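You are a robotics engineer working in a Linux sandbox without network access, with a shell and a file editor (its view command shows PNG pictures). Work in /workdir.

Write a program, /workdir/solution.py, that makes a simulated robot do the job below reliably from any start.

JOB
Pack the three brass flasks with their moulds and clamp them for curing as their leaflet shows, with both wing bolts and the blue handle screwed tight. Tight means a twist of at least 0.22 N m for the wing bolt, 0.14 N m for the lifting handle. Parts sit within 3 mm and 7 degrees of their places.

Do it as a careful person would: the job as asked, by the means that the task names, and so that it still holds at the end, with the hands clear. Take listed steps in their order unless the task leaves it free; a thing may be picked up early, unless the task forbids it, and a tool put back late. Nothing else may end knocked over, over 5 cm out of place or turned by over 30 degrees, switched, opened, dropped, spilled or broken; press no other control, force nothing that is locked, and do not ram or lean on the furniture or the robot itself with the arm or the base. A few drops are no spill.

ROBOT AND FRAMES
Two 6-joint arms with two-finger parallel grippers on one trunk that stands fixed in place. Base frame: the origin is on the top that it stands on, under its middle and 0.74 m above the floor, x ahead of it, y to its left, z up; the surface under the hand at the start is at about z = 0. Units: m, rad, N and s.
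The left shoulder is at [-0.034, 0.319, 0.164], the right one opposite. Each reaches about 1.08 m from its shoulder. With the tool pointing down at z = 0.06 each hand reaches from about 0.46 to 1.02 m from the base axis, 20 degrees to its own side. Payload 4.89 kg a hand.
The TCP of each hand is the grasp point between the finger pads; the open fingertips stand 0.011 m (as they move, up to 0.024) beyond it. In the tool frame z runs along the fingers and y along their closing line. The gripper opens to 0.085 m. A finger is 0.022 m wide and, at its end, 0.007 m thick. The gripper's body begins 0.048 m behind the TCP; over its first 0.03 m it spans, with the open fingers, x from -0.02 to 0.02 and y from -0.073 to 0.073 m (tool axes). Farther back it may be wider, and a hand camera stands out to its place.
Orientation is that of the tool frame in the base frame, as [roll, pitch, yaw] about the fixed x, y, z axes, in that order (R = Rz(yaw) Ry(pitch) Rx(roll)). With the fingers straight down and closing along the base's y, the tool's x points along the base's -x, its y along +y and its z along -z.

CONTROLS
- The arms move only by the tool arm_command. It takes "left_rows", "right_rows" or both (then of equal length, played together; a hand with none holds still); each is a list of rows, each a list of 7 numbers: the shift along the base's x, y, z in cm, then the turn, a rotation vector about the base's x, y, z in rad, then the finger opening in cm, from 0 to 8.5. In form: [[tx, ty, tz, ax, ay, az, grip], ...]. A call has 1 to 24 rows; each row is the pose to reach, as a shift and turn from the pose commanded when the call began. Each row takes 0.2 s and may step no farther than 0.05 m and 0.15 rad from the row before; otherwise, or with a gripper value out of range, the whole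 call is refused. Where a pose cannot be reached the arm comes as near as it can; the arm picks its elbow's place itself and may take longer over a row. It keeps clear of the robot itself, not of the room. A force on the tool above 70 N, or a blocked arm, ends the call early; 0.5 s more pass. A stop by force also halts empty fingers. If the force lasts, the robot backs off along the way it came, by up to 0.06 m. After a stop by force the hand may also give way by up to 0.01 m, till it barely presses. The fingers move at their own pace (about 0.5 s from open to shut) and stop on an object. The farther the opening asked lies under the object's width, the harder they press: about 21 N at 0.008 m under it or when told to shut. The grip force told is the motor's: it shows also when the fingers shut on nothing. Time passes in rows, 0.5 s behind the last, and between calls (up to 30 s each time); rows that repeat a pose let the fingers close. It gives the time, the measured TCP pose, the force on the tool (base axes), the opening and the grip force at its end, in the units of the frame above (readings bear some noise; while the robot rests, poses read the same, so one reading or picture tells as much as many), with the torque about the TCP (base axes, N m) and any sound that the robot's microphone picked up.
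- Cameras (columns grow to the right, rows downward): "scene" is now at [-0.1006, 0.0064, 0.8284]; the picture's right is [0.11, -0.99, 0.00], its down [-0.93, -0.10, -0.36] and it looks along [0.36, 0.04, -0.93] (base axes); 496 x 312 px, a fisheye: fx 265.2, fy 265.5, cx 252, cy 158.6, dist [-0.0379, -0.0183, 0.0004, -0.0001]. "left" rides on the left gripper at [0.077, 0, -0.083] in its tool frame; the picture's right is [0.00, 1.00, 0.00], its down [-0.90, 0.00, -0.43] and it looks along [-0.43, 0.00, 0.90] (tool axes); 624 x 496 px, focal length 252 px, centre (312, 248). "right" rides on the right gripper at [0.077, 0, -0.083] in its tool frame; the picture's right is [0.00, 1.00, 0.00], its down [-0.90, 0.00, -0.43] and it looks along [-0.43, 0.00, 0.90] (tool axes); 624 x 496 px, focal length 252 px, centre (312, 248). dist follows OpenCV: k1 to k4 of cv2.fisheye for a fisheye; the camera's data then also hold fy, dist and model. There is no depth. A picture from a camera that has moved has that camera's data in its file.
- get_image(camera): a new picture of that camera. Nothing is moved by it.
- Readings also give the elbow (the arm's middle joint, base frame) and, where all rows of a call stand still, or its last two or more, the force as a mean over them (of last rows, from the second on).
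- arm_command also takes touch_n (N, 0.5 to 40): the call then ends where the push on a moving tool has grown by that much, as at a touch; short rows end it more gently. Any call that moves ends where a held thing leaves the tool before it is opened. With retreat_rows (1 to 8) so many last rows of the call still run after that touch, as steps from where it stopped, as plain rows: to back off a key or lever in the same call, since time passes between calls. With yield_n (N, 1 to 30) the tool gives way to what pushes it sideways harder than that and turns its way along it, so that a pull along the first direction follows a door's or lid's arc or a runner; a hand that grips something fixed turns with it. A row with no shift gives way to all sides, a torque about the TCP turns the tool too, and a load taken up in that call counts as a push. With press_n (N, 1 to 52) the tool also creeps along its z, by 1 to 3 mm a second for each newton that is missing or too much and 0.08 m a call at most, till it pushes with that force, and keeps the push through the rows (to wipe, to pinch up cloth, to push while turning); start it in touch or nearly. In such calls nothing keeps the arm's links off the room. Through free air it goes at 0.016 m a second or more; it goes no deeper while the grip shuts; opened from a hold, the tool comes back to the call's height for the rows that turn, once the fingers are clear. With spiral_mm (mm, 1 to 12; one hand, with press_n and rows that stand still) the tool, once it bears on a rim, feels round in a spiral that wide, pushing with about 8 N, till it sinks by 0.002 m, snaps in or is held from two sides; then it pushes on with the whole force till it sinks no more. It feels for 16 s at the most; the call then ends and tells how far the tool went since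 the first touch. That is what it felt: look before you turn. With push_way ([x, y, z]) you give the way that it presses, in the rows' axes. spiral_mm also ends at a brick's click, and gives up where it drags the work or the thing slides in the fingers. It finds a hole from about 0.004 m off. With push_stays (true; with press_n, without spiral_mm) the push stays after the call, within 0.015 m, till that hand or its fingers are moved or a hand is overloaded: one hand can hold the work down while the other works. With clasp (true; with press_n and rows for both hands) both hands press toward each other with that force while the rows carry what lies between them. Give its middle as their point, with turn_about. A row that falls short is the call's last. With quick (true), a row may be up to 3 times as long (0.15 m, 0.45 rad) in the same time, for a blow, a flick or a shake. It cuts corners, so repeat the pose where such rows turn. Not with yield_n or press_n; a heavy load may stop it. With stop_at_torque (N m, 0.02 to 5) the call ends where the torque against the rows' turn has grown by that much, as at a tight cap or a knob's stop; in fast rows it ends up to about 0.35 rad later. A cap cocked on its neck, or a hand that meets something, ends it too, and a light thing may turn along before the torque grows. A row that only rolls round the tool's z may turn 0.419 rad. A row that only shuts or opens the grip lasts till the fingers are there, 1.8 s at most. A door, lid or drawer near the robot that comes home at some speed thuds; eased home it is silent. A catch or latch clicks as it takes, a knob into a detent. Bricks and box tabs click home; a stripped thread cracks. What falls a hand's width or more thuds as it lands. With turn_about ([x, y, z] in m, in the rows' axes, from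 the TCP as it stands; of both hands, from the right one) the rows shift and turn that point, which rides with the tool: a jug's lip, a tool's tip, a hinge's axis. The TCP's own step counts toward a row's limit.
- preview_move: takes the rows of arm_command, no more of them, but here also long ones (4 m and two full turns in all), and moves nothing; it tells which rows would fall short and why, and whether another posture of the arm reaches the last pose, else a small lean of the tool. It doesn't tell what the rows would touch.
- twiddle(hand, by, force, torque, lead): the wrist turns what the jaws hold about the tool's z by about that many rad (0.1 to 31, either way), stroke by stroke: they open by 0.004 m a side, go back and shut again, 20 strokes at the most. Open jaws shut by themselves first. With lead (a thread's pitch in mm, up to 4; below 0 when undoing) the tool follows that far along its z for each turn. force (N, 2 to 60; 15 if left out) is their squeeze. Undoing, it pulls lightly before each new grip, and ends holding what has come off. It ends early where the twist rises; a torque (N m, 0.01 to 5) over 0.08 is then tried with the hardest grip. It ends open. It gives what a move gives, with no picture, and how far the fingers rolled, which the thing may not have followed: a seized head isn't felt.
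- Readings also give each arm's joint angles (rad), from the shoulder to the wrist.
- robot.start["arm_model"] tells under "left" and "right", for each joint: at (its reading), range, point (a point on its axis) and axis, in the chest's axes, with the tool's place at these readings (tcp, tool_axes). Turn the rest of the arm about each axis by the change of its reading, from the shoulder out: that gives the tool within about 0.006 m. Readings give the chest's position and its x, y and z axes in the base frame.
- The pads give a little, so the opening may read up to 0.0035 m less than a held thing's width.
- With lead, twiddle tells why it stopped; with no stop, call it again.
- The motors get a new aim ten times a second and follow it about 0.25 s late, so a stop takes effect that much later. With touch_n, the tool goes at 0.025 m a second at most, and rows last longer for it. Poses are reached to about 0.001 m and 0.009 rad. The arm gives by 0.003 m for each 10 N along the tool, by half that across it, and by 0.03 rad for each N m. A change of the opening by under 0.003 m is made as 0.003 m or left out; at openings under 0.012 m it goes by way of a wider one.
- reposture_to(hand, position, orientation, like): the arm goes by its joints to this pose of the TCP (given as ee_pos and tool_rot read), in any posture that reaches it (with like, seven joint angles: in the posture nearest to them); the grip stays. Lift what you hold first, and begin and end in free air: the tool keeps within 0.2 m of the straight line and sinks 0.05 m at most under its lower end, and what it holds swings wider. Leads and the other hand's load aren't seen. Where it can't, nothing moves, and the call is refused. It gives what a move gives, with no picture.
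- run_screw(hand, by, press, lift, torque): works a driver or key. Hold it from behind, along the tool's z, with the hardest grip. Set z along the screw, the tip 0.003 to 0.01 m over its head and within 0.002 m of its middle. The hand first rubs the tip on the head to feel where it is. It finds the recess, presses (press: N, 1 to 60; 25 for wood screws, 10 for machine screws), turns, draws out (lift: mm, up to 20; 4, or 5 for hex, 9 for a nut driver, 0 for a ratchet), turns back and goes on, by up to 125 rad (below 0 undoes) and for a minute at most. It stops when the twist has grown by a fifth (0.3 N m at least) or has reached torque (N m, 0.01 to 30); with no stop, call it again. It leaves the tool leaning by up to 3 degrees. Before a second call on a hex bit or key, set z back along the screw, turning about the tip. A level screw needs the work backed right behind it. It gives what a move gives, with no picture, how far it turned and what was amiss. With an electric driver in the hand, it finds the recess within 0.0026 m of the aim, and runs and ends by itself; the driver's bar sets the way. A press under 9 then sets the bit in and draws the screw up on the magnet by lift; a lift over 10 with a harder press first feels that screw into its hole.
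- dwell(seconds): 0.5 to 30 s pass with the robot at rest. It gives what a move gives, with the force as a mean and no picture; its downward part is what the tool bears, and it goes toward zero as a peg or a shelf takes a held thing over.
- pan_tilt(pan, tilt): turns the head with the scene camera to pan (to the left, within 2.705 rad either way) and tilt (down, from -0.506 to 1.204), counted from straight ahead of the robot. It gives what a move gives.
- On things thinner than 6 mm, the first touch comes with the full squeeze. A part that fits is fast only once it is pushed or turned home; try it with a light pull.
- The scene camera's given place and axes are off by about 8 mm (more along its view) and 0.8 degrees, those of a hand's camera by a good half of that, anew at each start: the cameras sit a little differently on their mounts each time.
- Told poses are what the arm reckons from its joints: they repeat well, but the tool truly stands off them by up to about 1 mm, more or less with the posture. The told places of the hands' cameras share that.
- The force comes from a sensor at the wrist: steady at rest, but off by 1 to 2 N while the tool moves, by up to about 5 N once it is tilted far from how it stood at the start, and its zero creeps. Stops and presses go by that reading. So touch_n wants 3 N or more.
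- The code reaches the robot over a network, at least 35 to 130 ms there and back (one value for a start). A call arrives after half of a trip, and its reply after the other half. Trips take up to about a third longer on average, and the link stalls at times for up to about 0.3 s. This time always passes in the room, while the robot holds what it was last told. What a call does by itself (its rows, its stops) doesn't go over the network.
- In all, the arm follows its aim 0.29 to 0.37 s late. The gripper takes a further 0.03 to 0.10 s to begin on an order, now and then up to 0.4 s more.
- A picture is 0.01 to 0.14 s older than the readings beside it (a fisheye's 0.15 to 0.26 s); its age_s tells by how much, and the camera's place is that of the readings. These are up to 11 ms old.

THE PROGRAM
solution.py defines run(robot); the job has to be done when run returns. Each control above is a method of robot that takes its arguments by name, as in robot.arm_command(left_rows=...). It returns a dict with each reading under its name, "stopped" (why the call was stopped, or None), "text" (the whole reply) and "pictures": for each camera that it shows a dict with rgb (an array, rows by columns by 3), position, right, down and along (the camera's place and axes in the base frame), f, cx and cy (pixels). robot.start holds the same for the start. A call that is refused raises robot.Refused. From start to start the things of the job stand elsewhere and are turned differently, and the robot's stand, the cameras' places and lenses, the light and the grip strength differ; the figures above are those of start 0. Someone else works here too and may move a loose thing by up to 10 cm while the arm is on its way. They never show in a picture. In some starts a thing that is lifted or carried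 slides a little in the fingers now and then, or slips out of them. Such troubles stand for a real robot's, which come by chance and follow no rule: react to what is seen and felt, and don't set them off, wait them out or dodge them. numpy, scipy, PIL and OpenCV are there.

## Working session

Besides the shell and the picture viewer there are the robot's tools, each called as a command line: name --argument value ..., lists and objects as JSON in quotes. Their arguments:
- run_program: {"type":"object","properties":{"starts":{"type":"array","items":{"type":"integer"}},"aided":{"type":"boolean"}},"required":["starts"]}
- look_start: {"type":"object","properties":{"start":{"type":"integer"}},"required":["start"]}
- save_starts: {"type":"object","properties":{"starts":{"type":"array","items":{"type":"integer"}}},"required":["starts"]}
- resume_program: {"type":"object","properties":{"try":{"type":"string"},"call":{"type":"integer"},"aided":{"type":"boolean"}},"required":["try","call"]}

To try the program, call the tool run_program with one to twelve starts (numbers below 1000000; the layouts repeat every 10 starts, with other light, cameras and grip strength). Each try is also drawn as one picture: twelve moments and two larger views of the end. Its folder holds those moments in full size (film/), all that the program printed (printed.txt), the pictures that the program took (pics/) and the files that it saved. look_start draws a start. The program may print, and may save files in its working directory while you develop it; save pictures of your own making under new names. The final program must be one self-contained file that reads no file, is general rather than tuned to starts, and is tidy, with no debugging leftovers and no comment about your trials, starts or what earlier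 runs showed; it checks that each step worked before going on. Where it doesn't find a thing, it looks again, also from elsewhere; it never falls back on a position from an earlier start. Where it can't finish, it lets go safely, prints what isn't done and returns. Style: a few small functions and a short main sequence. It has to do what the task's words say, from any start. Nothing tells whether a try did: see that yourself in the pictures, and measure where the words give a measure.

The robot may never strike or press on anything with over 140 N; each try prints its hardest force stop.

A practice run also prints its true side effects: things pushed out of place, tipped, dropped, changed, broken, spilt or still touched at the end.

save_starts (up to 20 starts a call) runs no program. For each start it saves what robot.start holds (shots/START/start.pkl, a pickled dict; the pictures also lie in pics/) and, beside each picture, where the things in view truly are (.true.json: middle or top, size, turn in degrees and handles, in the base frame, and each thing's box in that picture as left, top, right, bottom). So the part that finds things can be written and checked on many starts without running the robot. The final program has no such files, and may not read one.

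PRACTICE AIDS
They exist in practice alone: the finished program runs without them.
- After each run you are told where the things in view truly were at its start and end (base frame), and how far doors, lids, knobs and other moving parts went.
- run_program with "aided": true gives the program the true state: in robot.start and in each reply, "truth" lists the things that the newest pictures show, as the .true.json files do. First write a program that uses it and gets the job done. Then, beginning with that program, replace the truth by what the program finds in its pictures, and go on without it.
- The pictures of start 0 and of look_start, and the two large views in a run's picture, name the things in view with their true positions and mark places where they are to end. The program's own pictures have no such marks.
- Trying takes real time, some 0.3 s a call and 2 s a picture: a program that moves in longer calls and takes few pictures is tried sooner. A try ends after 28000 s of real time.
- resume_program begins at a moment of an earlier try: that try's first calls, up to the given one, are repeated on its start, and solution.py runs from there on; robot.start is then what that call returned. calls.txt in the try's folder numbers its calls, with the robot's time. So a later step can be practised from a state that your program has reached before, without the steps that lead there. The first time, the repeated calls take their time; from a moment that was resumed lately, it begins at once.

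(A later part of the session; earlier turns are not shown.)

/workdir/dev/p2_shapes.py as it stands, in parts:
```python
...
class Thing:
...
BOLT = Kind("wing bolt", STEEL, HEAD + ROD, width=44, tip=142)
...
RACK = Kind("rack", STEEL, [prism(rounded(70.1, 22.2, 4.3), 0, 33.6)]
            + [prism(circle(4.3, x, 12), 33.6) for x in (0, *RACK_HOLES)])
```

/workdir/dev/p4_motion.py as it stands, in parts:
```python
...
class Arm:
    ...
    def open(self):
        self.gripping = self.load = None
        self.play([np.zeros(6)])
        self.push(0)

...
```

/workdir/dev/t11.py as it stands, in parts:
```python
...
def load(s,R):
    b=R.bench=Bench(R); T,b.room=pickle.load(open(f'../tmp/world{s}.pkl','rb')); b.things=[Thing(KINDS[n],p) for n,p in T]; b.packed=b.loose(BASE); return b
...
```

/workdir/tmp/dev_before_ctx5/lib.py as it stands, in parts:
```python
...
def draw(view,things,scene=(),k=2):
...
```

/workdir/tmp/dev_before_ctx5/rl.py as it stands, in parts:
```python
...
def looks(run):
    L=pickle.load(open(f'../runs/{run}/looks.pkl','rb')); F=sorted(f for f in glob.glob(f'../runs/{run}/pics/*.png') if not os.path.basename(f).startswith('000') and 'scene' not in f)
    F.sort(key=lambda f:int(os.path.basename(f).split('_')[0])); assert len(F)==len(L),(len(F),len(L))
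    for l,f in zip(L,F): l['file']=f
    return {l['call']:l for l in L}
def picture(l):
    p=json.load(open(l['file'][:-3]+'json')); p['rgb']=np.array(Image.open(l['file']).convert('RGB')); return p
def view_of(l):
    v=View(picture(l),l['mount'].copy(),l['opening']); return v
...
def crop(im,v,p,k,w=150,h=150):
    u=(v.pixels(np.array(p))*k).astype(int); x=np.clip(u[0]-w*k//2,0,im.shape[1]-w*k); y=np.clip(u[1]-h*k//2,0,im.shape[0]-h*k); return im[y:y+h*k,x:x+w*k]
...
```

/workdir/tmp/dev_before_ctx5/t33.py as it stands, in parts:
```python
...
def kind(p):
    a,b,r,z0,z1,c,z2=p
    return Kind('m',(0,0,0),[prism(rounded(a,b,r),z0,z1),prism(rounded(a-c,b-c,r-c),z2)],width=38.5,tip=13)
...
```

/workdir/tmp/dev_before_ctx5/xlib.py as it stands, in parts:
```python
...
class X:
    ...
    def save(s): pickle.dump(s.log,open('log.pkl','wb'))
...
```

```bash
cd /workdir; ls runs | tail -30; for r in runs/032_*; do echo == $r; grep -E "DROP|skip|Stopped|Done" $r/log.txt $r/printed.txt | cut -c1-220; done; df -h /workdir | tail -1
```

```text
028_start16
028_start17
028_start18
028_start19
028_start20
028_start5
028_start8
029_start5
030_start5
031_start14
031_start18
031_start19
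031_start21
031_start22
031_start23
031_start24
031_start25
031_start26
031_start27
031_start28
031_start29
032_start30
032_start31
032_start32
032_start33
032_start34
032_start35
032_start37
032_start38
032_start39
== runs/032_start30
runs/032_start30/log.txt:  53  124.6 DROP yellow mould upright {'name': 'bridge mould', 'centre': [0.285, 0.032, 0.013], 'size': [0.058, 0.038, 0.026], 'yaw': -121.0, 'tilt': 0, 'foot_top_z': [0.0, 0.026]}
runs/032_start30/log.txt:  65  146.3 DROP lid upright {'name': 'flask lid', 'centre': [0.339, -0.344, 0.006], 'size': [0.092, 0.048, 0.012], 'yaw': -67.0, 'tilt': 0, 'foot_top_z': [0.0, 0.012]}
runs/032_start30/log.txt:  78  175.6 DROP lower half upright {'name': 'lower flask half', 'centre': [0.159, -0.038, 0.015], 'size': [0.092, 0.048, 0.029], 'yaw': -13.0, 'tilt': 0, 'foot_top_z': [0.0, 0.029]}
runs/032_start30/log.txt: 114  233.0 DROP spring {'name': 'clamp spring', 'centre': [0.476, 0.101, 0.01], 'size': [0.021, 0.021, 0.026], 'yaw': 17.0, 'tilt': 90, 'foot_top_z': [-0.004, 0.023]} from [441.3 -10.7  99.4]
runs/032_start30/log.txt: 125  250.7 DROP pink mould upright {'name': 'bridge mould', 'centre': [0.144, 0.023, 0.013], 'size': [0.058, 0.038, 0.026], 'yaw': -54.0, 'tilt': 0, 'foot_top_z': [0.0, 0.026]}
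runs/032_start30/log.txt: 136  269.1 DROP upper half upright {'name': 'upper flask half', 'centre': [0.182, -0.246, 0.009], 'size': [0.092, 0.048, 0.018], 'yaw': -72.0, 'tilt': 0, 'foot_top_z': [0.0, 0.018]}
runs/032_start30/log.txt: 162  314.0 skip handle the left arm fell short
runs/032_start30/log.txt: 164  315.9 skip wing bolt the left arm finds no free way
runs/032_start30/printed.txt:Stopped: the left arm fell short. Not in place: pressure plate, handle, yellow mould, blue mould, pink mould, lower half, upper half, lid, lower half, upper half, lid, lower half, upper half,
== runs/032_start31
runs/032_start31/log.txt:  72  153.8 DROP pink mould {'name': 'bridge mould', 'centre': [0.179, 0.098, 0.019], 'size': [0.058, 0.038, 0.026], 'yaw': -44.0, 'tilt': 90, 'foot_top_z': [0.0, 0.038]} from [184.7  83.2  91.8]
runs/032_start31/log.txt:  83  173.8 DROP lid upright {'name': 'flask lid', 'centre': [0.258, -0.353, 0.006], 'size': [0.092, 0.048, 0.012], 'yaw': -90.0, 'tilt': 0, 'foot_top_z': [0.0, 0.012]}
runs/032_start31/log.txt:  94  192.8 DROP lower half upright {'name': 'lower flask half', 'centre': [0.234, -0.03, 0.015], 'size': [0.092, 0.048, 0.029], 'yaw': -80.0, 'tilt': 0, 'foot_top_z': [0.0, 0.029]}
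runs/032_start31/log.txt: 126  245.2 DROP spring {'name': 'clamp spring', 'centre': [0.454, -0.006, 0.01], 'size': [0.021, 0.021, 0.026], 'yaw': 116.0, 'tilt': 90, 'foot_top_z': [-0.004, 0.023]} from [432.  25.  76.]
runs/032_start31/log.txt: 165  309.9 DROP blue mould {'name': 'bridge mould', 'centre': [0.426, 0.132, 0.013], 'size': [0.058, 0.038, 0.027], 'yaw': -134.0, 'tilt': 160, 'foot_top_z': [-0.006, 0.033]} from [372.1 149.8 1
runs/032_start31/log.txt: 177  332.4 DROP upper half upright {'name': 'upper flask half', 'centre': [0.367, -0.283, 0.009], 'size': [0.092, 0.048, 0.018], 'yaw': -56.0, 'tilt': 0, 'foot_top_z': [0.0, 0.018]}
runs/032_start31/log.txt: 215  396.5 DROP handle None from [ 495.2 -342.6  129.8]
runs/032_start31/log.txt: 254  463.3 DROP wing bolt None from [ 417.1 -405.6   61.3]
runs/032_start31/log.txt: 288  522.4 DROP pressure plate {'name': 'pressure plate', 'centre': [0.387, -0.078, 0.025], 'size': [0.15, 0.038, 0.02], 'yaw': -92.0, 'tilt': 16, 'foot_top_z': [-0.004, 0.054]} from [ 382.9 -10
runs/032_start31/log.txt: 299  542.4 DROP lid upright {'name': 'flask lid', 'centre': [0.314, -0.316, 0.006], 'size': [0.092, 0.048, 0.012], 'yaw': -70.0, 'tilt': 0, 'foot_top_z': [0.0, 0.012]}
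runs/032_start31/log.txt: 301  546.4 skip wing bolt the wing bolt is not where it should be
runs/032_start31/printed.txt:Done.
== runs/032_start32
runs/032_start32/log.txt:  56  129.1 DROP yellow mould upright {'name': 'bridge mould', 'centre': [0.302, 0.128, 0.013], 'size': [0.058, 0.038, 0.026], 'yaw': -67.0, 'tilt': 0, 'foot_top_z': [0.0, 0.026]}
runs/032_start32/log.txt:  88  185.3 DROP lid {'name': 'flask lid', 'centre': [0.223, -0.338, 0.019], 'size': [0.092, 0.048, 0.012], 'yaw': -146.0, 'tilt': 21, 'foot_top_z': [-0.004, 0.042]} from [ 222.7 -337.5   92.9]
runs/032_start32/log.txt: 121  241.1 DROP lower half {'name': 'lower flask half', 'centre': [0.264, -0.036, 0.02], 'size': [0.092, 0.048, 0.029], 'yaw': -75.0, 'tilt': 10, 'foot_top_z': [-0.004, 0.043]} from [252.9 -37.1
runs/032_start32/log.txt: 154  295.9 DROP spring {'name': 'clamp spring', 'centre': [0.481, -0.019, 0.01], 'size': [0.021, 0.021, 0.026], 'yaw': -25.0, 'tilt': 90, 'foot_top_z': [-0.004, 0.023]} from [480.2  37.3 100.5]
runs/032_start32/log.txt: 186  350.6 DROP blue mould {'name': 'bridge mould', 'centre': [0.335, 0.009, 0.028], 'size': [0.058, 0.038, 0.027], 'yaw': -62.0, 'tilt': 21, 'foot_top_z': [0.004, 0.053]} from [329.1  12.2  71.
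runs/032_start32/log.txt: 197  369.2 DROP upper half upright {'name': 'upper flask half', 'centre': [0.264, -0.314, 0.009], 'size': [0.092, 0.048, 0.018], 'yaw': -71.0, 'tilt': 0, 'foot_top_z': [0.0, 0.018]}
runs/032_start32/log.txt: 236  438.7 DROP handle None from [ 449.7 -385.7   99.7]
runs/032_start32/log.txt: 236  438.7 skip wing bolt the left arm finds no free way
runs/032_start32/log.txt: 252  463.1 DROP pressure plate upright {'name': 'pressure plate', 'centre': [0.35, -0.173, 0.01], 'size': [0.15, 0.038, 0.02], 'yaw': -119.0, 'tilt': 0, 'foot_top_z': [0.0, 0.02]}
runs/032_start32/log.txt: 263  481.8 DROP lid upright {'name': 'flask lid', 'centre': [0.403, -0.22, 0.006], 'size': [0.092, 0.048, 0.012], 'yaw': -59.0, 'tilt': 0, 'foot_top_z': [0.0, 0.012]}
runs/032_start32/log.txt: 265  486.3 skip wing bolt the wing bolt is not where it should be
runs/032_start32/printed.txt:Done.
== runs/032_start33
runs/032_start33/log.txt:  56  129.3 DROP blue mould upright {'name': 'bridge mould', 'centre': [0.466, 0.126, 0.013], 'size': [0.058, 0.038, 0.027], 'yaw': -36.0, 'tilt': 0, 'foot_top_z': [0.0, 0.027]}
runs/032_start33/log.txt:  57  134.7 skip lid the left arm fell short
runs/032_start33/log.txt:  91  190.7 DROP lower half {'name': 'lower flask half', 'centre': [0.247, -0.094, 0.014], 'size': [0.092, 0.048, 0.029], 'yaw': -135.0, 'tilt': 154, 'foot_top_z': [-0.01, 0.037]} from [231.1 -85
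runs/032_start33/log.txt: 124  243.0 DROP spring {'name': 'clamp spring', 'centre': [0.395, -0.071, 0.01], 'size': [0.021, 0.021, 0.026], 'yaw': -3.0, 'tilt': 90, 'foot_top_z': [-0.004, 0.023]} from [440.3 -16.2  76.7]
runs/032_start33/log.txt: 135  262.3 DROP yellow mould upright {'name': 'bridge mould', 'centre': [0.368, 0.122, 0.013], 'size': [0.058, 0.038, 0.026], 'yaw': -60.0, 'tilt': 0, 'foot_top_z': [0.0, 0.026]}
runs/032_start33/log.txt: 146  281.5 DROP upper half upright {'name': 'upper flask half', 'centre': [0.355, -0.27, 0.009], 'size': [0.092, 0.048, 0.018], 'yaw': -127.0, 'tilt': 0, 'foot_top_z': [0.0, 0.018]}
runs/032_start33/log.txt: 182  344.7 DROP handle None from [ 454.8 -394.5  121.2]
runs/032_start33/log.txt: 186  354.3 skip wing bolt the wing bolt is not where it should be
runs/032_start33/log.txt: 200  375.2 DROP pressure plate upright {'name': 'pressure plate', 'centre': [0.402, -0.161, 0.01], 'size': [0.15, 0.038, 0.02], 'yaw': -58.0, 'tilt': 0, 'foot_top_z': [0.0, 0.02]}
runs/032_start33/log.txt: 234  428.3 DROP lid {'name': 'flask lid', 'centre': [0.415, -0.238, 0.014], 'size': [0.092, 0.048, 0.012], 'yaw': -57.0, 'tilt': 27, 'foot_top_z': [-0.003, 0.031]} from [ 431.9 -211.7   77.1]
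runs/032_start33/log.txt: 269  486.9 DROP wing bolt {'name': 'wing bolt', 'centre': [0.396, -0.335, 0.008], 'size': [0.044, 0.023, 0.154], 'yaw': -51.0, 'tilt': 87, 'foot_top_z': [-0.016, 0.033]} from [ 411.5 -265.5   81
runs/032_start33/printed.txt:Done.
== runs/032_start34
runs/032_start34/log.txt:  52  115.5 DROP blue mould upright {'name': 'bridge mould', 'centre': [0.391, 0.111, 0.013], 'size': [0.058, 0.038, 0.027], 'yaw': -78.0, 'tilt': 0, 'foot_top_z': [0.0, 0.027]}
runs/032_start34/log.txt:  88  173.0 DROP lid {'name': 'flask lid', 'centre': [0.308, -0.373, 0.006], 'size': [0.092, 0.048, 0.012], 'yaw': -48.0, 'tilt': 180, 'foot_top_z': [0.0, 0.012]} from [ 287.2 -353.8   72.6]
runs/032_start34/log.txt: 100  198.4 DROP lower half upright {'name': 'lower flask half', 'centre': [0.243, -0.021, 0.015], 'size': [0.092, 0.048, 0.029], 'yaw': -117.0, 'tilt': 0, 'foot_top_z': [0.0, 0.029]}
runs/032_start34/log.txt: 133  248.7 DROP spring {'name': 'clamp spring', 'centre': [0.313, -0.136, 0.01], 'size': [0.021, 0.021, 0.026], 'yaw': -35.0, 'tilt': 90, 'foot_top_z': [-0.004, 0.023]} from [ 356.1 -104.    70.
runs/032_start34/log.txt: 166  300.7 DROP yellow mould {'name': 'bridge mould', 'centre': [0.427, -0.038, 0.013], 'size': [0.058, 0.038, 0.026], 'yaw': -45.0, 'tilt': 180, 'foot_top_z': [0.0, 0.026]} from [380.9 -34.6  6
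runs/032_start34/log.txt: 178  319.6 DROP upper half upright {'name': 'upper flask half', 'centre': [0.178, -0.285, 0.009], 'size': [0.092, 0.048, 0.018], 'yaw': -64.0, 'tilt': 0, 'foot_top_z': [0.0, 0.018]}
runs/032_start34/log.txt: 205  360.4 DROP handle None from [ 457.3 -428.8  110.6]
runs/032_start34/log.txt: 237  408.5 skip wing bolt the left arm fell short
runs/032_start34/log.txt: 239  410.3 skip pressure plate the left arm finds no free way
runs/032_start34/printed.txt:Stopped: the left arm fell short. Not in place: pressure plate, handle, yellow mould, blue mould, pink mould, lower half, upper half, lid, lower half, upper half, lid, lower half, upper half,
== runs/032_start35
runs/032_start35/log.txt:  77  154.8 DROP blue mould {'name': 'bridge mould', 'centre': [0.352, 0.03, 0.021], 'size': [0.058, 0.038, 0.027], 'yaw': -83.0, 'tilt': 80, 'foot_top_z': [0.0, 0.042]} from [373.4  19.6  71.6]
runs/032_start35/log.txt: 109  209.0 DROP lid {'name': 'flask lid', 'centre': [0.271, -0.361, 0.016], 'size': [0.092, 0.048, 0.012], 'yaw': -79.0, 'tilt': 165, 'foot_top_z': [-0.003, 0.034]} from [ 286.1 -331.5   83.6]
runs/032_start35/log.txt: 109  209.0 skip lower half no plan
runs/032_start35/log.txt: 150  272.8 DROP spring {'name': 'clamp spring', 'centre': [0.397, 0.151, 0.01], 'size': [0.021, 0.021, 0.026], 'yaw': -73.0, 'tilt': 90, 'foot_top_z': [-0.004, 0.023]} from [450.9  29.3  96.5]
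runs/032_start35/log.txt: 183  326.2 DROP pink mould {'name': 'bridge mould', 'centre': [0.23, -0.08, 0.019], 'size': [0.058, 0.038, 0.026], 'yaw': -165.0, 'tilt': 90, 'foot_top_z': [0.0, 0.038]} from [196.9 -70.7  75.5]
runs/032_start35/log.txt: 194  343.5 DROP upper half upright {'name': 'upper flask half', 'centre': [0.449, -0.086, 0.009], 'size': [0.092, 0.048, 0.018], 'yaw': -39.0, 'tilt': 0, 'foot_top_z': [0.0, 0.018]}
runs/032_start35/log.txt: 226  395.3 DROP handle None from [ 455.1 -359.2   83.4]
runs/032_start35/log.txt: 257  446.1 DROP wing bolt None from [ 473.8 -387.8   83.2]
runs/032_start35/log.txt: 270  467.6 DROP pressure plate upright {'name': 'pressure plate', 'centre': [0.361, -0.15, 0.01], 'size': [0.15, 0.038, 0.02], 'yaw': -74.0, 'tilt': 0, 'foot_top_z': [0.0, 0.02]}
runs/032_start35/log.txt: 281  485.3 DROP lid upright {'name': 'flask lid', 'centre': [0.364, -0.194, 0.006], 'size': [0.092, 0.048, 0.012], 'yaw': -104.0, 'tilt': 0, 'foot_top_z': [0.0, 0.012]}
runs/032_start35/log.txt: 283  488.2 skip wing bolt the wing bolt is not where it should be
runs/032_start35/printed.txt:Done.
== runs/032_start37
runs/032_start37/log.txt:  53  120.6 DROP pink mould upright {'name': 'bridge mould', 'centre': [0.218, 0.014, 0.013], 'size': [0.058, 0.038, 0.026], 'yaw': -114.0, 'tilt': 0, 'foot_top_z': [0.0, 0.026]}
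runs/032_start37/log.txt:  64  139.5 DROP lid upright {'name': 'flask lid', 'centre': [0.384, -0.196, 0.02], 'size': [0.092, 0.048, 0.012], 'yaw': -92.0, 'tilt': 0, 'foot_top_z': [0.014, 0.026]}
runs/032_start37/log.txt:  75  157.4 DROP lower half upright {'name': 'lower flask half', 'centre': [0.355, -0.033, 0.015], 'size': [0.092, 0.048, 0.029], 'yaw': -85.0, 'tilt': 0, 'foot_top_z': [0.0, 0.029]}
runs/032_start37/log.txt: 109  208.6 DROP spring {'name': 'clamp spring', 'centre': [0.511, -0.138, 0.01], 'size': [0.021, 0.021, 0.026], 'yaw': -23.0, 'tilt': 90, 'foot_top_z': [-0.004, 0.023]} from [444.5 -41.5 100.1]
runs/032_start37/log.txt: 141  262.3 DROP blue mould {'name': 'bridge mould', 'centre': [0.373, 0.088, 0.019], 'size': [0.058, 0.038, 0.027], 'yaw': 10.0, 'tilt': 90, 'foot_top_z': [0.0, 0.038]} from [366.8  17.4  89.7]
runs/032_start37/log.txt: 175  321.0 DROP upper half {'name': 'upper flask half', 'centre': [0.26, -0.205, 0.02], 'size': [0.092, 0.048, 0.018], 'yaw': -122.0, 'tilt': 17, 'foot_top_z': [-0.003, 0.043]} from [ 254.8 -236
runs/032_start37/log.txt: 213  381.1 DROP handle None from [ 422.4 -379.4  119.1]
runs/032_start37/log.txt: 216  384.5 skip wing bolt the wing bolt is not where it should be
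runs/032_start37/log.txt: 218  386.4 skip pressure plate no plan
runs/032_start37/log.txt: 220  389.1 skip lid no plan
runs/032_start37/log.txt: 258  450.1 DROP wing bolt None from [ 357.1 -360.3  113.9]
runs/032_start37/printed.txt:Done.
== runs/032_start38
runs/032_start38/log.txt:  52  118.3 DROP blue mould upright {'name': 'bridge mould', 'centre': [0.267, 0.095, 0.013], 'size': [0.058, 0.038, 0.027], 'yaw': -112.0, 'tilt': 0, 'foot_top_z': [0.0, 0.027]}
runs/032_start38/log.txt:  63  137.3 DROP lid upright {'name': 'flask lid', 'centre': [0.495, -0.202, 0.006], 'size': [0.092, 0.048, 0.012], 'yaw': -129.0, 'tilt': 0, 'foot_top_z': [0.0, 0.012]}
runs/032_start38/log.txt:  66  142.6 skip lower half the lower half is not where it should be
runs/032_start38/log.txt:  98  196.0 skip spring the left arm fell short
runs/032_start38/log.txt: 100  197.9 skip pink mould no plan
runs/032_start38/log.txt: 103  204.2 skip upper half the left arm fell short
runs/032_start38/log.txt: 141  266.6 DROP handle None from [ 414.7 -309.3  103.5]
runs/032_start38/log.txt: 175  321.3 DROP wing bolt None from [ 433.  -246.1   85.3]
runs/032_start38/log.txt: 186  337.7 DROP pressure plate upright {'name': 'pressure plate', 'centre': [0.378, -0.168, 0.01], 'size': [0.15, 0.038, 0.02], 'yaw': -101.0, 'tilt': 0, 'foot_top_z': [0.0, 0.02]}
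runs/032_start38/log.txt: 218  391.7 DROP lid {'name': 'flask lid', 'centre': [0.277, -0.291, 0.012], 'size': [0.092, 0.048, 0.012], 'yaw': -100.0, 'tilt': 23, 'foot_top_z': [-0.002, 0.027]} from [ 288.4 -296.3   72.6]
runs/032_start38/log.txt: 252  449.3 DROP wing bolt None from [ 356.6 -328.9   63.1]
runs/032_start38/printed.txt:Done.
== runs/032_start39
runs/032_start39/log.txt:  54  120.1 DROP pink mould upright {'name': 'bridge mould', 'centre': [0.217, 0.081, 0.013], 'size': [0.058, 0.038, 0.026], 'yaw': -38.0, 'tilt': 0, 'foot_top_z': [0.0, 0.026]}
runs/032_start39/log.txt:  66  141.9 DROP lid upright {'name': 'flask lid', 'centre': [0.244, -0.365, 0.006], 'size': [0.092, 0.048, 0.012], 'yaw': -81.0, 'tilt': 0, 'foot_top_z': [0.0, 0.012]}
runs/032_start39/log.txt:  77  161.3 DROP lower half upright {'name': 'lower flask half', 'centre': [0.361, -0.005, 0.015], 'size': [0.092, 0.048, 0.029], 'yaw': -92.0, 'tilt': 0, 'foot_top_z': [0.0, 0.029]}
runs/032_start39/log.txt: 109  211.6 DROP spring {'name': 'clamp spring', 'centre': [0.433, -0.157, 0.01], 'size': [0.021, 0.021, 0.026], 'yaw': -3.0, 'tilt': 90, 'foot_top_z': [-0.004, 0.023]} from [402.6 -88.9  76.4]
runs/032_start39/log.txt: 120  230.1 DROP yellow mould upright {'name': 'bridge mould', 'centre': [0.276, 0.103, 0.013], 'size': [0.058, 0.038, 0.026], 'yaw': -102.0, 'tilt': 0, 'foot_top_z': [0.0, 0.026]}
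runs/032_start39/log.txt: 120  230.1 skip upper half no plan
runs/032_start39/log.txt: 153  287.4 DROP handle None from [ 404.1 -416.7  108.4]
runs/032_start39/log.txt: 188  347.2 DROP wing bolt None from [ 269.1 -271.8  108.8]
runs/032_start39/log.txt: 199  365.5 DROP pressure plate upright {'name': 'pressure plate', 'centre': [0.405, -0.141, 0.01], 'size': [0.15, 0.038, 0.02], 'yaw': -82.0, 'tilt': 0, 'foot_top_z': [0.0, 0.02]}
runs/032_start39/log.txt: 204  375.2 skip lid the fingers met something beside the lid
runs/032_start39/log.txt: 209  380.7 skip wing bolt the wing bolt is not where it should be
runs/032_start39/printed.txt:Done.
/dev/vda        252G  4.9G   77G   6% /
```

```bash
cd /workdir/dev; cat t42.py | head -30; ls lib.py; cat lib.py | head -20; cat t10.py; grep -n "def draw" -A14 *.py | grep -v "^p6" | head -40
```

```text
from rl import *
def truth(l,t,key='spring'):
    c=apply(t.pose,np.array([0,0,t.kind.points[:,2].max()/2])); T=[x for x in l['truth'] if key in x['name']]
    if not T: return ''
    x=min(T,key=lambda x:norm(np.array(x['centre'])-c)); return '%s t%s'%(((c-x['centre'])*1000).round(1),x['tilt'])
np.set_printoptions(precision=1,suppress=True,linewidth=200)
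if __name__=='__main__':
  for run in sorted(glob.glob('../runs/026*'))+['../runs/027_start18'][:0]:
    run=os.path.basename(run); L=looks(run); ks=sorted(L)
    for i,c in enumerate(ks):
        l=L[c]
        if not(l['load'] and l['load'][0]=='spring' and not L[ks[i-1]]['load']): continue
        p=L[ks[i-1]]; v=view_of(p); sc=scene_of(p); t=min((t for t in sc if t.kind is SPRING),key=lambda t:norm(t.place-p['tool'][:3,3])); a=t.pose
        fit([v],[t],UPRIGHT,sc); s='table %.2f %s %s'%(support([v],t,sc),d6(a,t.pose)[:2],truth(p,t))
        v=view_of(l); h=held_of(l); a=h.pose; fit([v],[h],AS_GRIPPED); s+=' | grip %.2f x%.1f %s'%(support([v],h),(inv(a)@h.pose)[0,3]*1000,truth(l,h))
        h,sc_=best_fit([v],SPRING,[shift(z=-z*MM)@a for z in (0,4,8)],np.array([5e-5,5e-4,.004,.005,1e-4,.005]),[]); s+=' | slid %.2f z%.1f'%(sc_,(inv(a)@h.pose)[2,3]*1000)
        h,sc_=best_fit([v],SPRING,[shift(z=-z*MM)@a for z in (0,4,8)],np.array([4e-3,5e-4,.004,.005,1e-4,.005]),[]); s+=' | xz %.2f %s'%(sc_,(inv(a)@h.pose)[[0,2],3]*1000)
        print(run[4:],c,s)
lib.py
import sys,pickle,json,time,os
sys.path.insert(0,'/workdir')
from dev.tools import gain,grid
for _f in os.environ.get('PARTS','p1_geometry p2_shapes p3_vision').split(): exec(compile(open(f'/workdir/dev/{_f}.py').read(),_f,'exec'))
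np.set_printoptions(precision=4,suppress=True,linewidth=200)
def things_of(r): return r['truth']['things'] if isinstance(r['truth'],dict) else r['truth']
def true_things(s):
    seen={}
    for c in ['scene','right','left']:
        for t in json.load(open(f'/workdir/shots/{s}/pics/000_{c}.true.json'))['things']: seen[(t['name'],tuple(t['centre']))]=t
    for _,r in pickle.load(open(f'/workdir/runs/006_start{s}/log.pkl','rb')):
        for t in things_of(r): seen[(t['name'],tuple(t['centre']))]=t
    return list(seen.values())
def load_views(s,mount,tags=('survey',)):
    return [View(r['pictures']['left'],mount,.085) for t,r in pickle.load(open(f'/workdir/runs/006_start{s}/log.pkl','rb')) if t in tags]
def draw(view,things,scene=(),k=2):
    im=np.clip(np.exp(np.dstack([view.colours[...,0]+view.colours[...,1]/2.4+view.colours[...,2]/3.6,view.colours[...,0]-view.colours[...,2]/1.8,view.colours[...,0]-view.colours[...,1]/2.4+view.colours[...,2]/3.6]))*135-12,0,255).astype('u1')
    im=cv2.resize(im,None,fx=k,fy=k,interpolation=cv2.INTER_CUBIC)
    for t in things:
        ix=visible_edges(view,t,scene)
from t9 import *
def why(sp,q,h):
    if q is None: print('unreachable'); return
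    tool,links=forward(sp.side,q); hand=carried(tool,h); own=np.vstack([hand,links])
    H=np.maximum(sp.solids[...,:3]@own[:,:3].T+sp.solids[...,3:],0); g=np.hypot(H[:,:20].max(1),H[:,20:].max(1))/own[:,3]
    i,j=np.unravel_index(g.argmin(),g.shape); a=apart(own,sp.spheres)/own[:,3]; c=apart(hand,np.vstack([sp.pedestal,links[:20]]))/hand[:,3]
    k=a.argmin(); print('solid',i,'sphere',j,'of',len(hand),own[j],'%.2f'%g.min(),'| spheres %.2f'%a.min(),own[k],sp.spheres[(cdist(own[k:k+1,:3],sp.spheres[:,:3])-sp.spheres[:,3]).argmin()],'| self %.2f'%c.min())
if __name__=='__main__':
    b=Bench(Fake(0)); travel(b,b.left,OVERVIEW[0]); sp=Space(b,b.right); h=b.right.hand
    for f in np.linspace(0,1,5): why(sp,READY*(1-f)+f*REST['right'],h)
e14.py:38:between(P6,"def take_one(","def slipped(",'''def draw_out(bench, arm, path):
e14.py-39-    """Sets the shut fingers into a part, as deep as they go, and slides it along."""
e14.py-40-    rest(bench, bench.other(arm))
e14.py-41-    arm.opening = 0.0
e14.py-42-    travel(bench, arm, path[0])
e14.py-43-    arm.line(path[4], touch_n=5)
e14.py-44-    arm.line(shift(*(path[5] - path[4])[:3, 3]) @ arm.aim, touch_n=15)
e14.py-45-    arm.follow(approach(arm.aim))
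e14.py-46-    arm.opening = WIDE
e14.py-47-
e14.py-48-
e14.py-49-def take_one(bench, kind, goal):
e14.py-50-    """Lifts a part of a kind, first one that lies on the stack or that the stack would hem in; gives the plan."""
e14.py-51-    things = bench.loose(kind)
e14.py-52-    if len(things) > 1 and kind in FLASK:
--
e14.py:68:    def draw_out(b,arm,path):
e14.py-69-        t=min(b.things,key=lambda t:norm(t.place[:2]-path[4][:2,3])); w=(path[5]-path[4])[:3,3]; do(b,arm,path); t.pose=shift(*w*(1-.012/norm(w)))@t.pose; out.append('DRAW%s%s yaw%.0f tilt%.0f'%(arm.side[0],w.round(3),heading(path[0])/DEG,np.arccos(-path[0][2,2])/DEG))
e14.py-70-    lib.draw_out=draw_out
e14.py-71-''')
--
lib.py:16:def draw(view,things,scene=(),k=2):
lib.py-17-    im=np.clip(np.exp(np.dstack([view.colours[...,0]+view.colours[...,1]/2.4+view.colours[...,2]/3.6,view.colours[...,0]-view.colours[...,2]/1.8,view.colours[...,0]-view.colours[...,1]/2.4+view.colours[...,2]/3.6]))*135-12,0,255).astype('u1')
lib.py-18-    im=cv2.resize(im,None,fx=k,fy=k,interpolation=cv2.INTER_CUBIC)
lib.py-19-    for t in things:
lib.py-20-        ix=visible_edges(view,t,scene)
lib.py-21-        if len(ix):
lib.py-22-            for u in view.pixels(apply(t.pose,t.kind.points[ix])): 
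lib.py-23-                x,y=int(round((u[0]+.5)*k-.5)),int(round((u[1]+.5)*k-.5)); im[y:y+2,x:x+2]=(255,0,255)
lib.py-24-    return im
--
--
t11.py:19:    def draw_out(b,arm,path):
t11.py-20-        t=min(b.things,key=lambda t:norm(t.place[:2]-path[4][:2,3])); w=(path[5]-path[4])[:3,3]; do(b,arm,path); t.pose=shift(*w*(1-.012/norm(w)))@t.pose; out.append('DRAW%s%s yaw%.0f tilt%.0f'%(arm.side[0],w.round(3),heading(path[0])/DEG,np.arccos(-path[0][2,2])/DEG))
t11.py-21-    lib.draw_out=draw_out
t11.py-22-    def st(arm,kind,angle,torque,free):
t11.py-23-        arm.roll(angle,0); n[0]+=1; return n[0]%2==0
t11.py-24-    lib.stroke=st
t11.py-25-    tk=lib.take
t11.py-26-    def take(b,t,p):
```

```bash
cd /workdir; tail -12 runs/032_start30/log.txt | cut -c1-330; echo; tail -12 runs/032_start34/log.txt | cut -c1-330; echo; grep -B2 -A1 "fell short" runs/032_start33/log.txt runs/032_start38/log.txt | cut -c1-330
```

```text
 125  250.7 DROP pink mould upright {'name': 'bridge mould', 'centre': [0.144, 0.023, 0.013], 'size': [0.058, 0.038, 0.026], 'yaw': -54.0, 'tilt': 0, 'foot_top_z': [0.0, 0.026]}
 127  254.8 refit 0.5 upper half+0 s 0.78 moved [ 1.5 -0.9  0.3] err [ 1.1  0.3 -0.1] yaw 0.0 tilt 0
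 131  262.3 take upper half left cost 7.4 tilt 24 aside 0 w 0.0479 g 34.4
 136  269.1 DROP upper half upright {'name': 'upper flask half', 'centre': [0.182, -0.246, 0.009], 'size': [0.092, 0.048, 0.018], 'yaw': -72.0, 'tilt': 0, 'foot_top_z': [0.0, 0.018]}
 138  273.4 refit 0.5 handle+0 s 0.88 moved [-0.4 -0.3  0.1] 
 142  280.9 take handle left cost 7.9 tilt 8 aside 0 w 0.0336 g 34.2
 162  314.0    play failed: the left arm fell short miss [-3.8 -9.8 31.2 -4.  -1.1 -0.5] F [ -5.2 -18.3  48.1] at [ 426.1 -385.9  154.5] q [1.07, 0.94, 0.79, 1.97, 1.86, 1.04] 
 162  314.0 skip handle the left arm fell short
 164  315.9 take  wing bolt  FAILED the left arm finds no free way
 164  315.9 skip wing bolt the left arm finds no free way
 165  321.8    play failed: the left arm fell short miss [  3.2   9.  -29.2   4.2   0.9   0.7] F [0.4 0.4 3.8] at [ 429.2 -376.9  125.2] q [1.07, 0.98, 0.77, 1.92, 1.88, 1.04] 
 168  325.0 end

 181  324.6 refit 0.5 handle+0 s 0.79 moved [-0.5  0.9 -2.2] 
 185  331.2 take handle left cost 6.2 tilt 8 aside 0 w 0.0335 g 30.2
 205  360.4 DROP handle None from [ 457.3 -428.8  110.6]
 208  363.9 refit 0.5 wing bolt+0 s 0.72 moved [ 1.4 -1.4  1. ] 
 212  370.4 take wing bolt left cost 5.2 tilt 24 aside 0 w 0.0435 g 30.3
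 214  373.2    ! left  ['heard: thud'] [0.6, -0.4, -0.1]
 237  408.5    play failed: the left arm fell short miss [ 2.8 -2.6 16.1 -1.6  0.1  0. ] F [ 0.1 -2.6 30.2] at [ 434.2 -337.9  148.4] q [0.91, 1.0, 0.57, 1.48, 1.41, -2.24] 
 237  408.5 skip wing bolt the left arm fell short
 239  410.3 take  pressure plate  FAILED the left arm finds no free way
 239  410.3 skip pressure plate the left arm finds no free way
 240  416.2    play failed: the left arm fell short miss [ -1.9   2.3 -15.    1.6  -0.    0.1] F [ 0.1 -1.4  5.5] at [ 432.1 -335.6  133.3] q [0.91, 1.01, 0.58, 1.48, 1.43, -2.24] 
 244  420.5 end

runs/032_start33/log.txt-  56  129.3 DROP blue mould upright {'name': 'bridge mould', 'centre': [0.466, 0.126, 0.013], 'size': [0.058, 0.038, 0.027], 'yaw': -36.0, 'tilt': 0, 'foot_top_z': [0.0, 0.027]}
runs/032_start33/log.txt-  57  134.7    ! left  ["left hand out of reach, approached as far as the arm can: row 17 (row 17: the arm would meet the robot's body; short by 0.007 m and 0.017 rad)"] [-0.1, 0.0, 0.5]
runs/032_start33/log.txt:  57  134.7    play failed: the left arm fell short miss [ 4.6  3.8  2.6 -0.   0.2  0.7] F [-0.1  0.   0.5] at [ 236.4 -444.8   83.2] q [1.22, 1.11, 0.52, 1.64, 1.57, -0.21] 
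runs/032_start33/log.txt:  57  134.7 take  lid  FAILED the left arm fell short
runs/032_start33/log.txt:  57  134.7 skip lid the left arm fell short
runs/032_start33/log.txt-  61  140.9 refit 0.5 lower half+0 s 0.69 moved [ 1.6  0.3 -0.5] err [ 0.1 -0.9 -0.4] yaw 0.3 tilt 0
--
runs/032_start38/log.txt-  70  148.1 refit 0.5 spring+0 s 0.82 moved [ 0.   1.1 -2. ] err [ 0.9  0.8 -0.5] yaw -11.9 tilt 0
runs/032_start38/log.txt-  74  155.4 take spring left cost 0.1 tilt -0 aside 0 w 0.0203 g 28.6
runs/032_start38/log.txt:  98  196.0    play failed: the left arm fell short miss [ 1.8 -0.8  6.5 -0.  -1.6 -0.2] F [-0.2 -1.9 15.3] at [447.1 140.9 125. ] q [0.35, 0.07, 2.11, 2.2, 1.58, -1.23] 
runs/032_start38/log.txt:  98  196.0 skip spring the left arm fell short
runs/032_start38/log.txt- 100  197.9 skip pink mould no plan
runs/032_start38/log.txt: 103  204.2    play failed: the left arm fell short miss [-2.1  1.1 -6.6  0.1  1.4  0.1] F [ 1.1 -0.2 -0.2] at [ 322.5 -297.3   72.9] q [1.04, 0.77, 1.21, 1.96, 1.55, -0.45] 
runs/032_start38/log.txt: 103  204.2 take  upper half  FAILED the left arm fell short
runs/032_start38/log.txt: 103  204.2 skip upper half the left arm fell short
runs/032_start38/log.txt- 108  210.1 refit 0.5 handle+0 s 0.89 moved [-0.6  0.7 -0.3] 
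```

```bash
cd /workdir/dev; cat > t60.py <<'E'
from t49 import *
def scene_of(l): return [Thing(KINDS[n],p) for n,p in l['things'] if n in KINDS]
def cases(pat='032*'):
    for run in sorted(glob.glob('../runs/'+pat)):
        run=os.path.basename(run); L=looks(run)
        for c in pickle.load(open(f'../runs/{run}/cases.pkl','rb')): yield run,L,c
if __name__=='__main__':
    ims=[]
    for run,L,c in cases():
        if c['kind'] not in sys.argv[1].split(','): continue
        l=L[c['near'][0]]; v=view_of(l); im=picture(l)['rgb']; p=c['truth']['centre'] if c['truth'] else np.r_[c['at'][:2,3],.02]
        w=int(sys.argv[2]); k=1 if w>200 else 2
        im=crop(cv2.resize(im,None,fx=k,fy=k,interpolation=cv2.INTER_CUBIC),v,p,k,w,w).copy(); cv2.putText(im,run[9:]+' '+str(l['call'])+' '+c['kind'],(3,14),0,.45,(255,255,255),1); ims.append(im)
    save(ims,cols=4)
E
python3 t60.py "handle,wing bolt" 400
```

```text
(no output)
```

View /workdir/tmp/v.png

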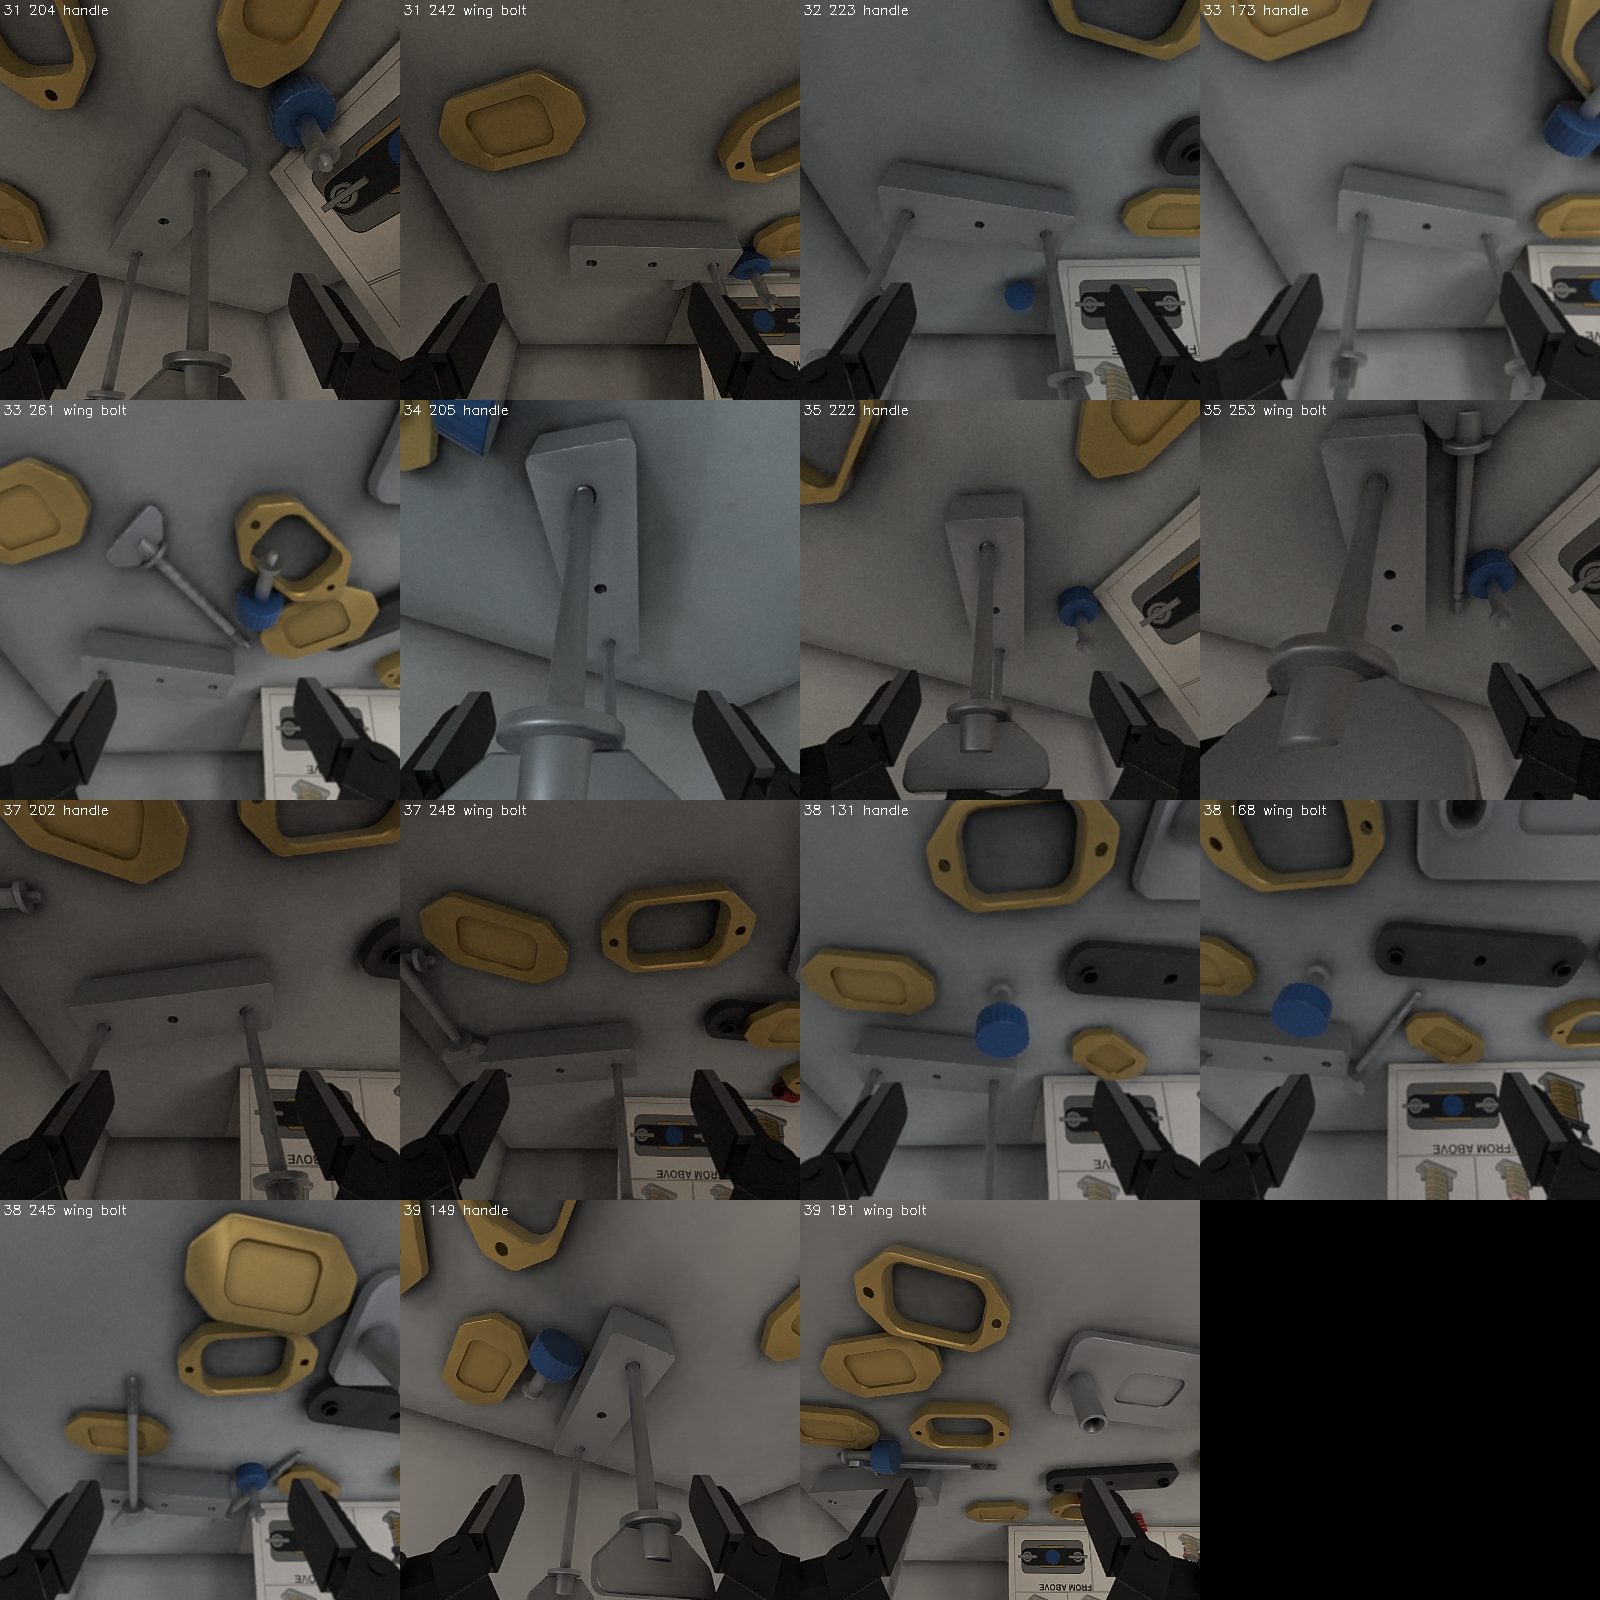

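```bash
cd /workdir/dev; cat > t61.py <<'E'
from t60 import *
ims=[]
for run,c in [('032_start30',161),('032_start34',236),('032_start33',186),('032_start37',216),('032_start31',301),('032_start38',97)]:
    L=looks(run); k=max(x for x in L if x<=c); l=L[k]; v=view_of(l); sc=scene_of(l)
    im=draw(v,sc,sc,1); cv2.putText(im,run[9:]+' '+str(k),(3,14),0,.45,(255,255,255),1); ims.append(im)
    print(run,k,[(t.kind.name,(t.place*1000).round().tolist()) for t in sc if t.kind in (BOLT,RACK)], [(t['name'],t['centre'],t['tilt']) for t in l['truth'] if 'bolt' in t['name'] or 'rack' in t['name']])
save(ims,cols=3)
E
python3 t61.py; tail -5 ../runs/032_start30/calls.txt | cut -c1-200
```

```text
032_start30 160 [('rack', [468.0, -370.0, 0.0]), ('wing bolt', [478.0, -319.0, 4.0]), ('wing bolt', [457.0, -421.0, 4.0])] []
032_start34 235 [('rack', [445.0, -410.0, 0.0]), ('wing bolt', [412.0, -369.0, 4.0])] []
032_start33 186 [('rack', [470.0, -375.0, 0.0]), ('wing bolt', [481.0, -324.0, 4.0]), ('wing bolt', [457.0, -424.0, 4.0])] [('wing bolt', [0.48, -0.325, 0.081], 2)]
032_start37 216 [('rack', [429.0, -399.0, 0.0]), ('wing bolt', [419.0, -347.0, 4.0]), ('wing bolt', [437.0, -451.0, 4.0])] [('wing bolt', [0.423, -0.345, 0.081], 3)]
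032_start31 301 [('rack', [475.0, -362.0, 0.0]), ('wing bolt', [476.0, -310.0, 4.0])] []
032_start38 96 [('rack', [489.0, -370.0, 0.0]), ('wing bolt', [496.0, -317.0, 4.0]), ('wing bolt', [478.0, -419.0, 4.0])] []
164 315.9 s arm_command
165 321.8 s arm_command
166 322.8 s arm_command
167 323.9 s arm_command
168 325.0 s arm_command
```

View /workdir/tmp/v.png

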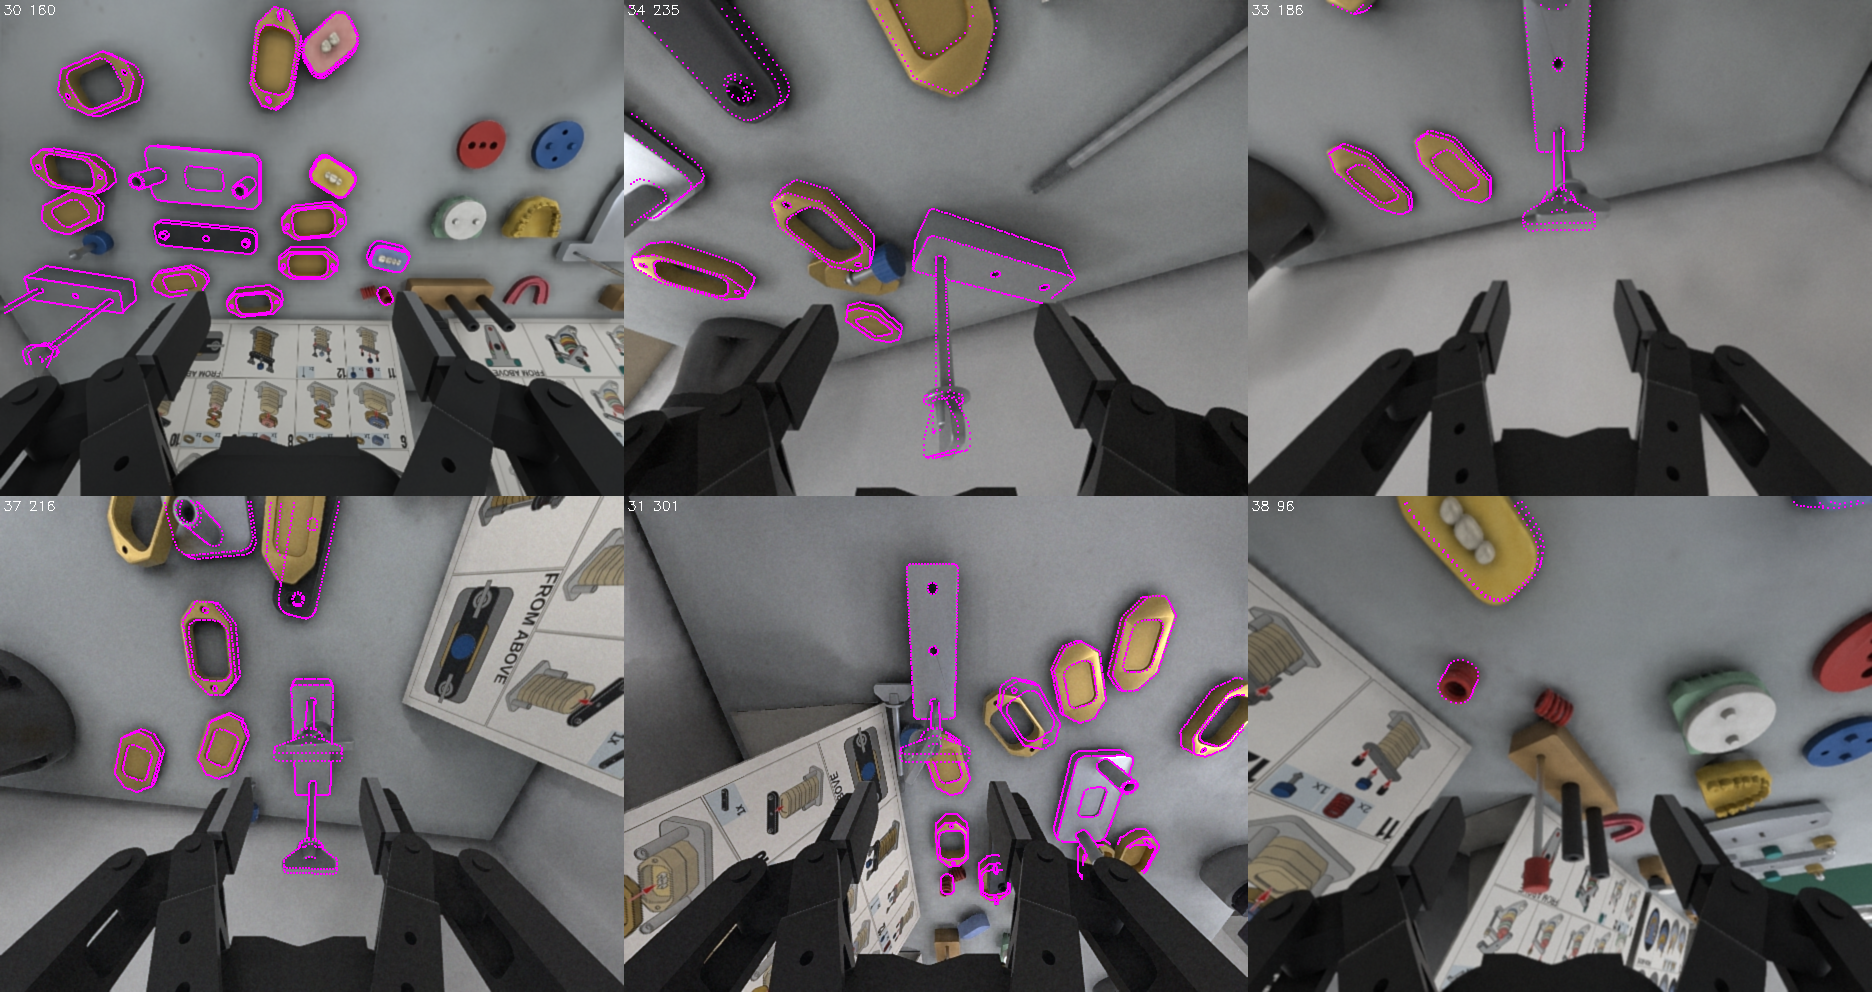

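```bash
cd /workdir/dev; python3 t60.py "pink mould,blue mould,yellow mould,lid,lower half,upper half,pressure plate,spring" 170; python3 - <<'E'
from PIL import Image
im=Image.open('/workdir/tmp/v.png'); print(im.size)
import numpy as np
a=np.array(im); t=[a[i*340:(i+1)*340,j*340:(j+1)*340] for i in range(a.shape[0]//340) for j in range(4)]
t+=[t[0]*0]*(-len(t)%7)
b=np.vstack([np.hstack(t[i:i+7]) for i in range(0,len(t),7)]); b=(255*(b/255)**.75).astype('u1'); Image.fromarray(b).resize((1785,int(b.shape[0]*.75))).save('/workdir/tmp/v.png')
E
```

```text
(1360, 2040)
```

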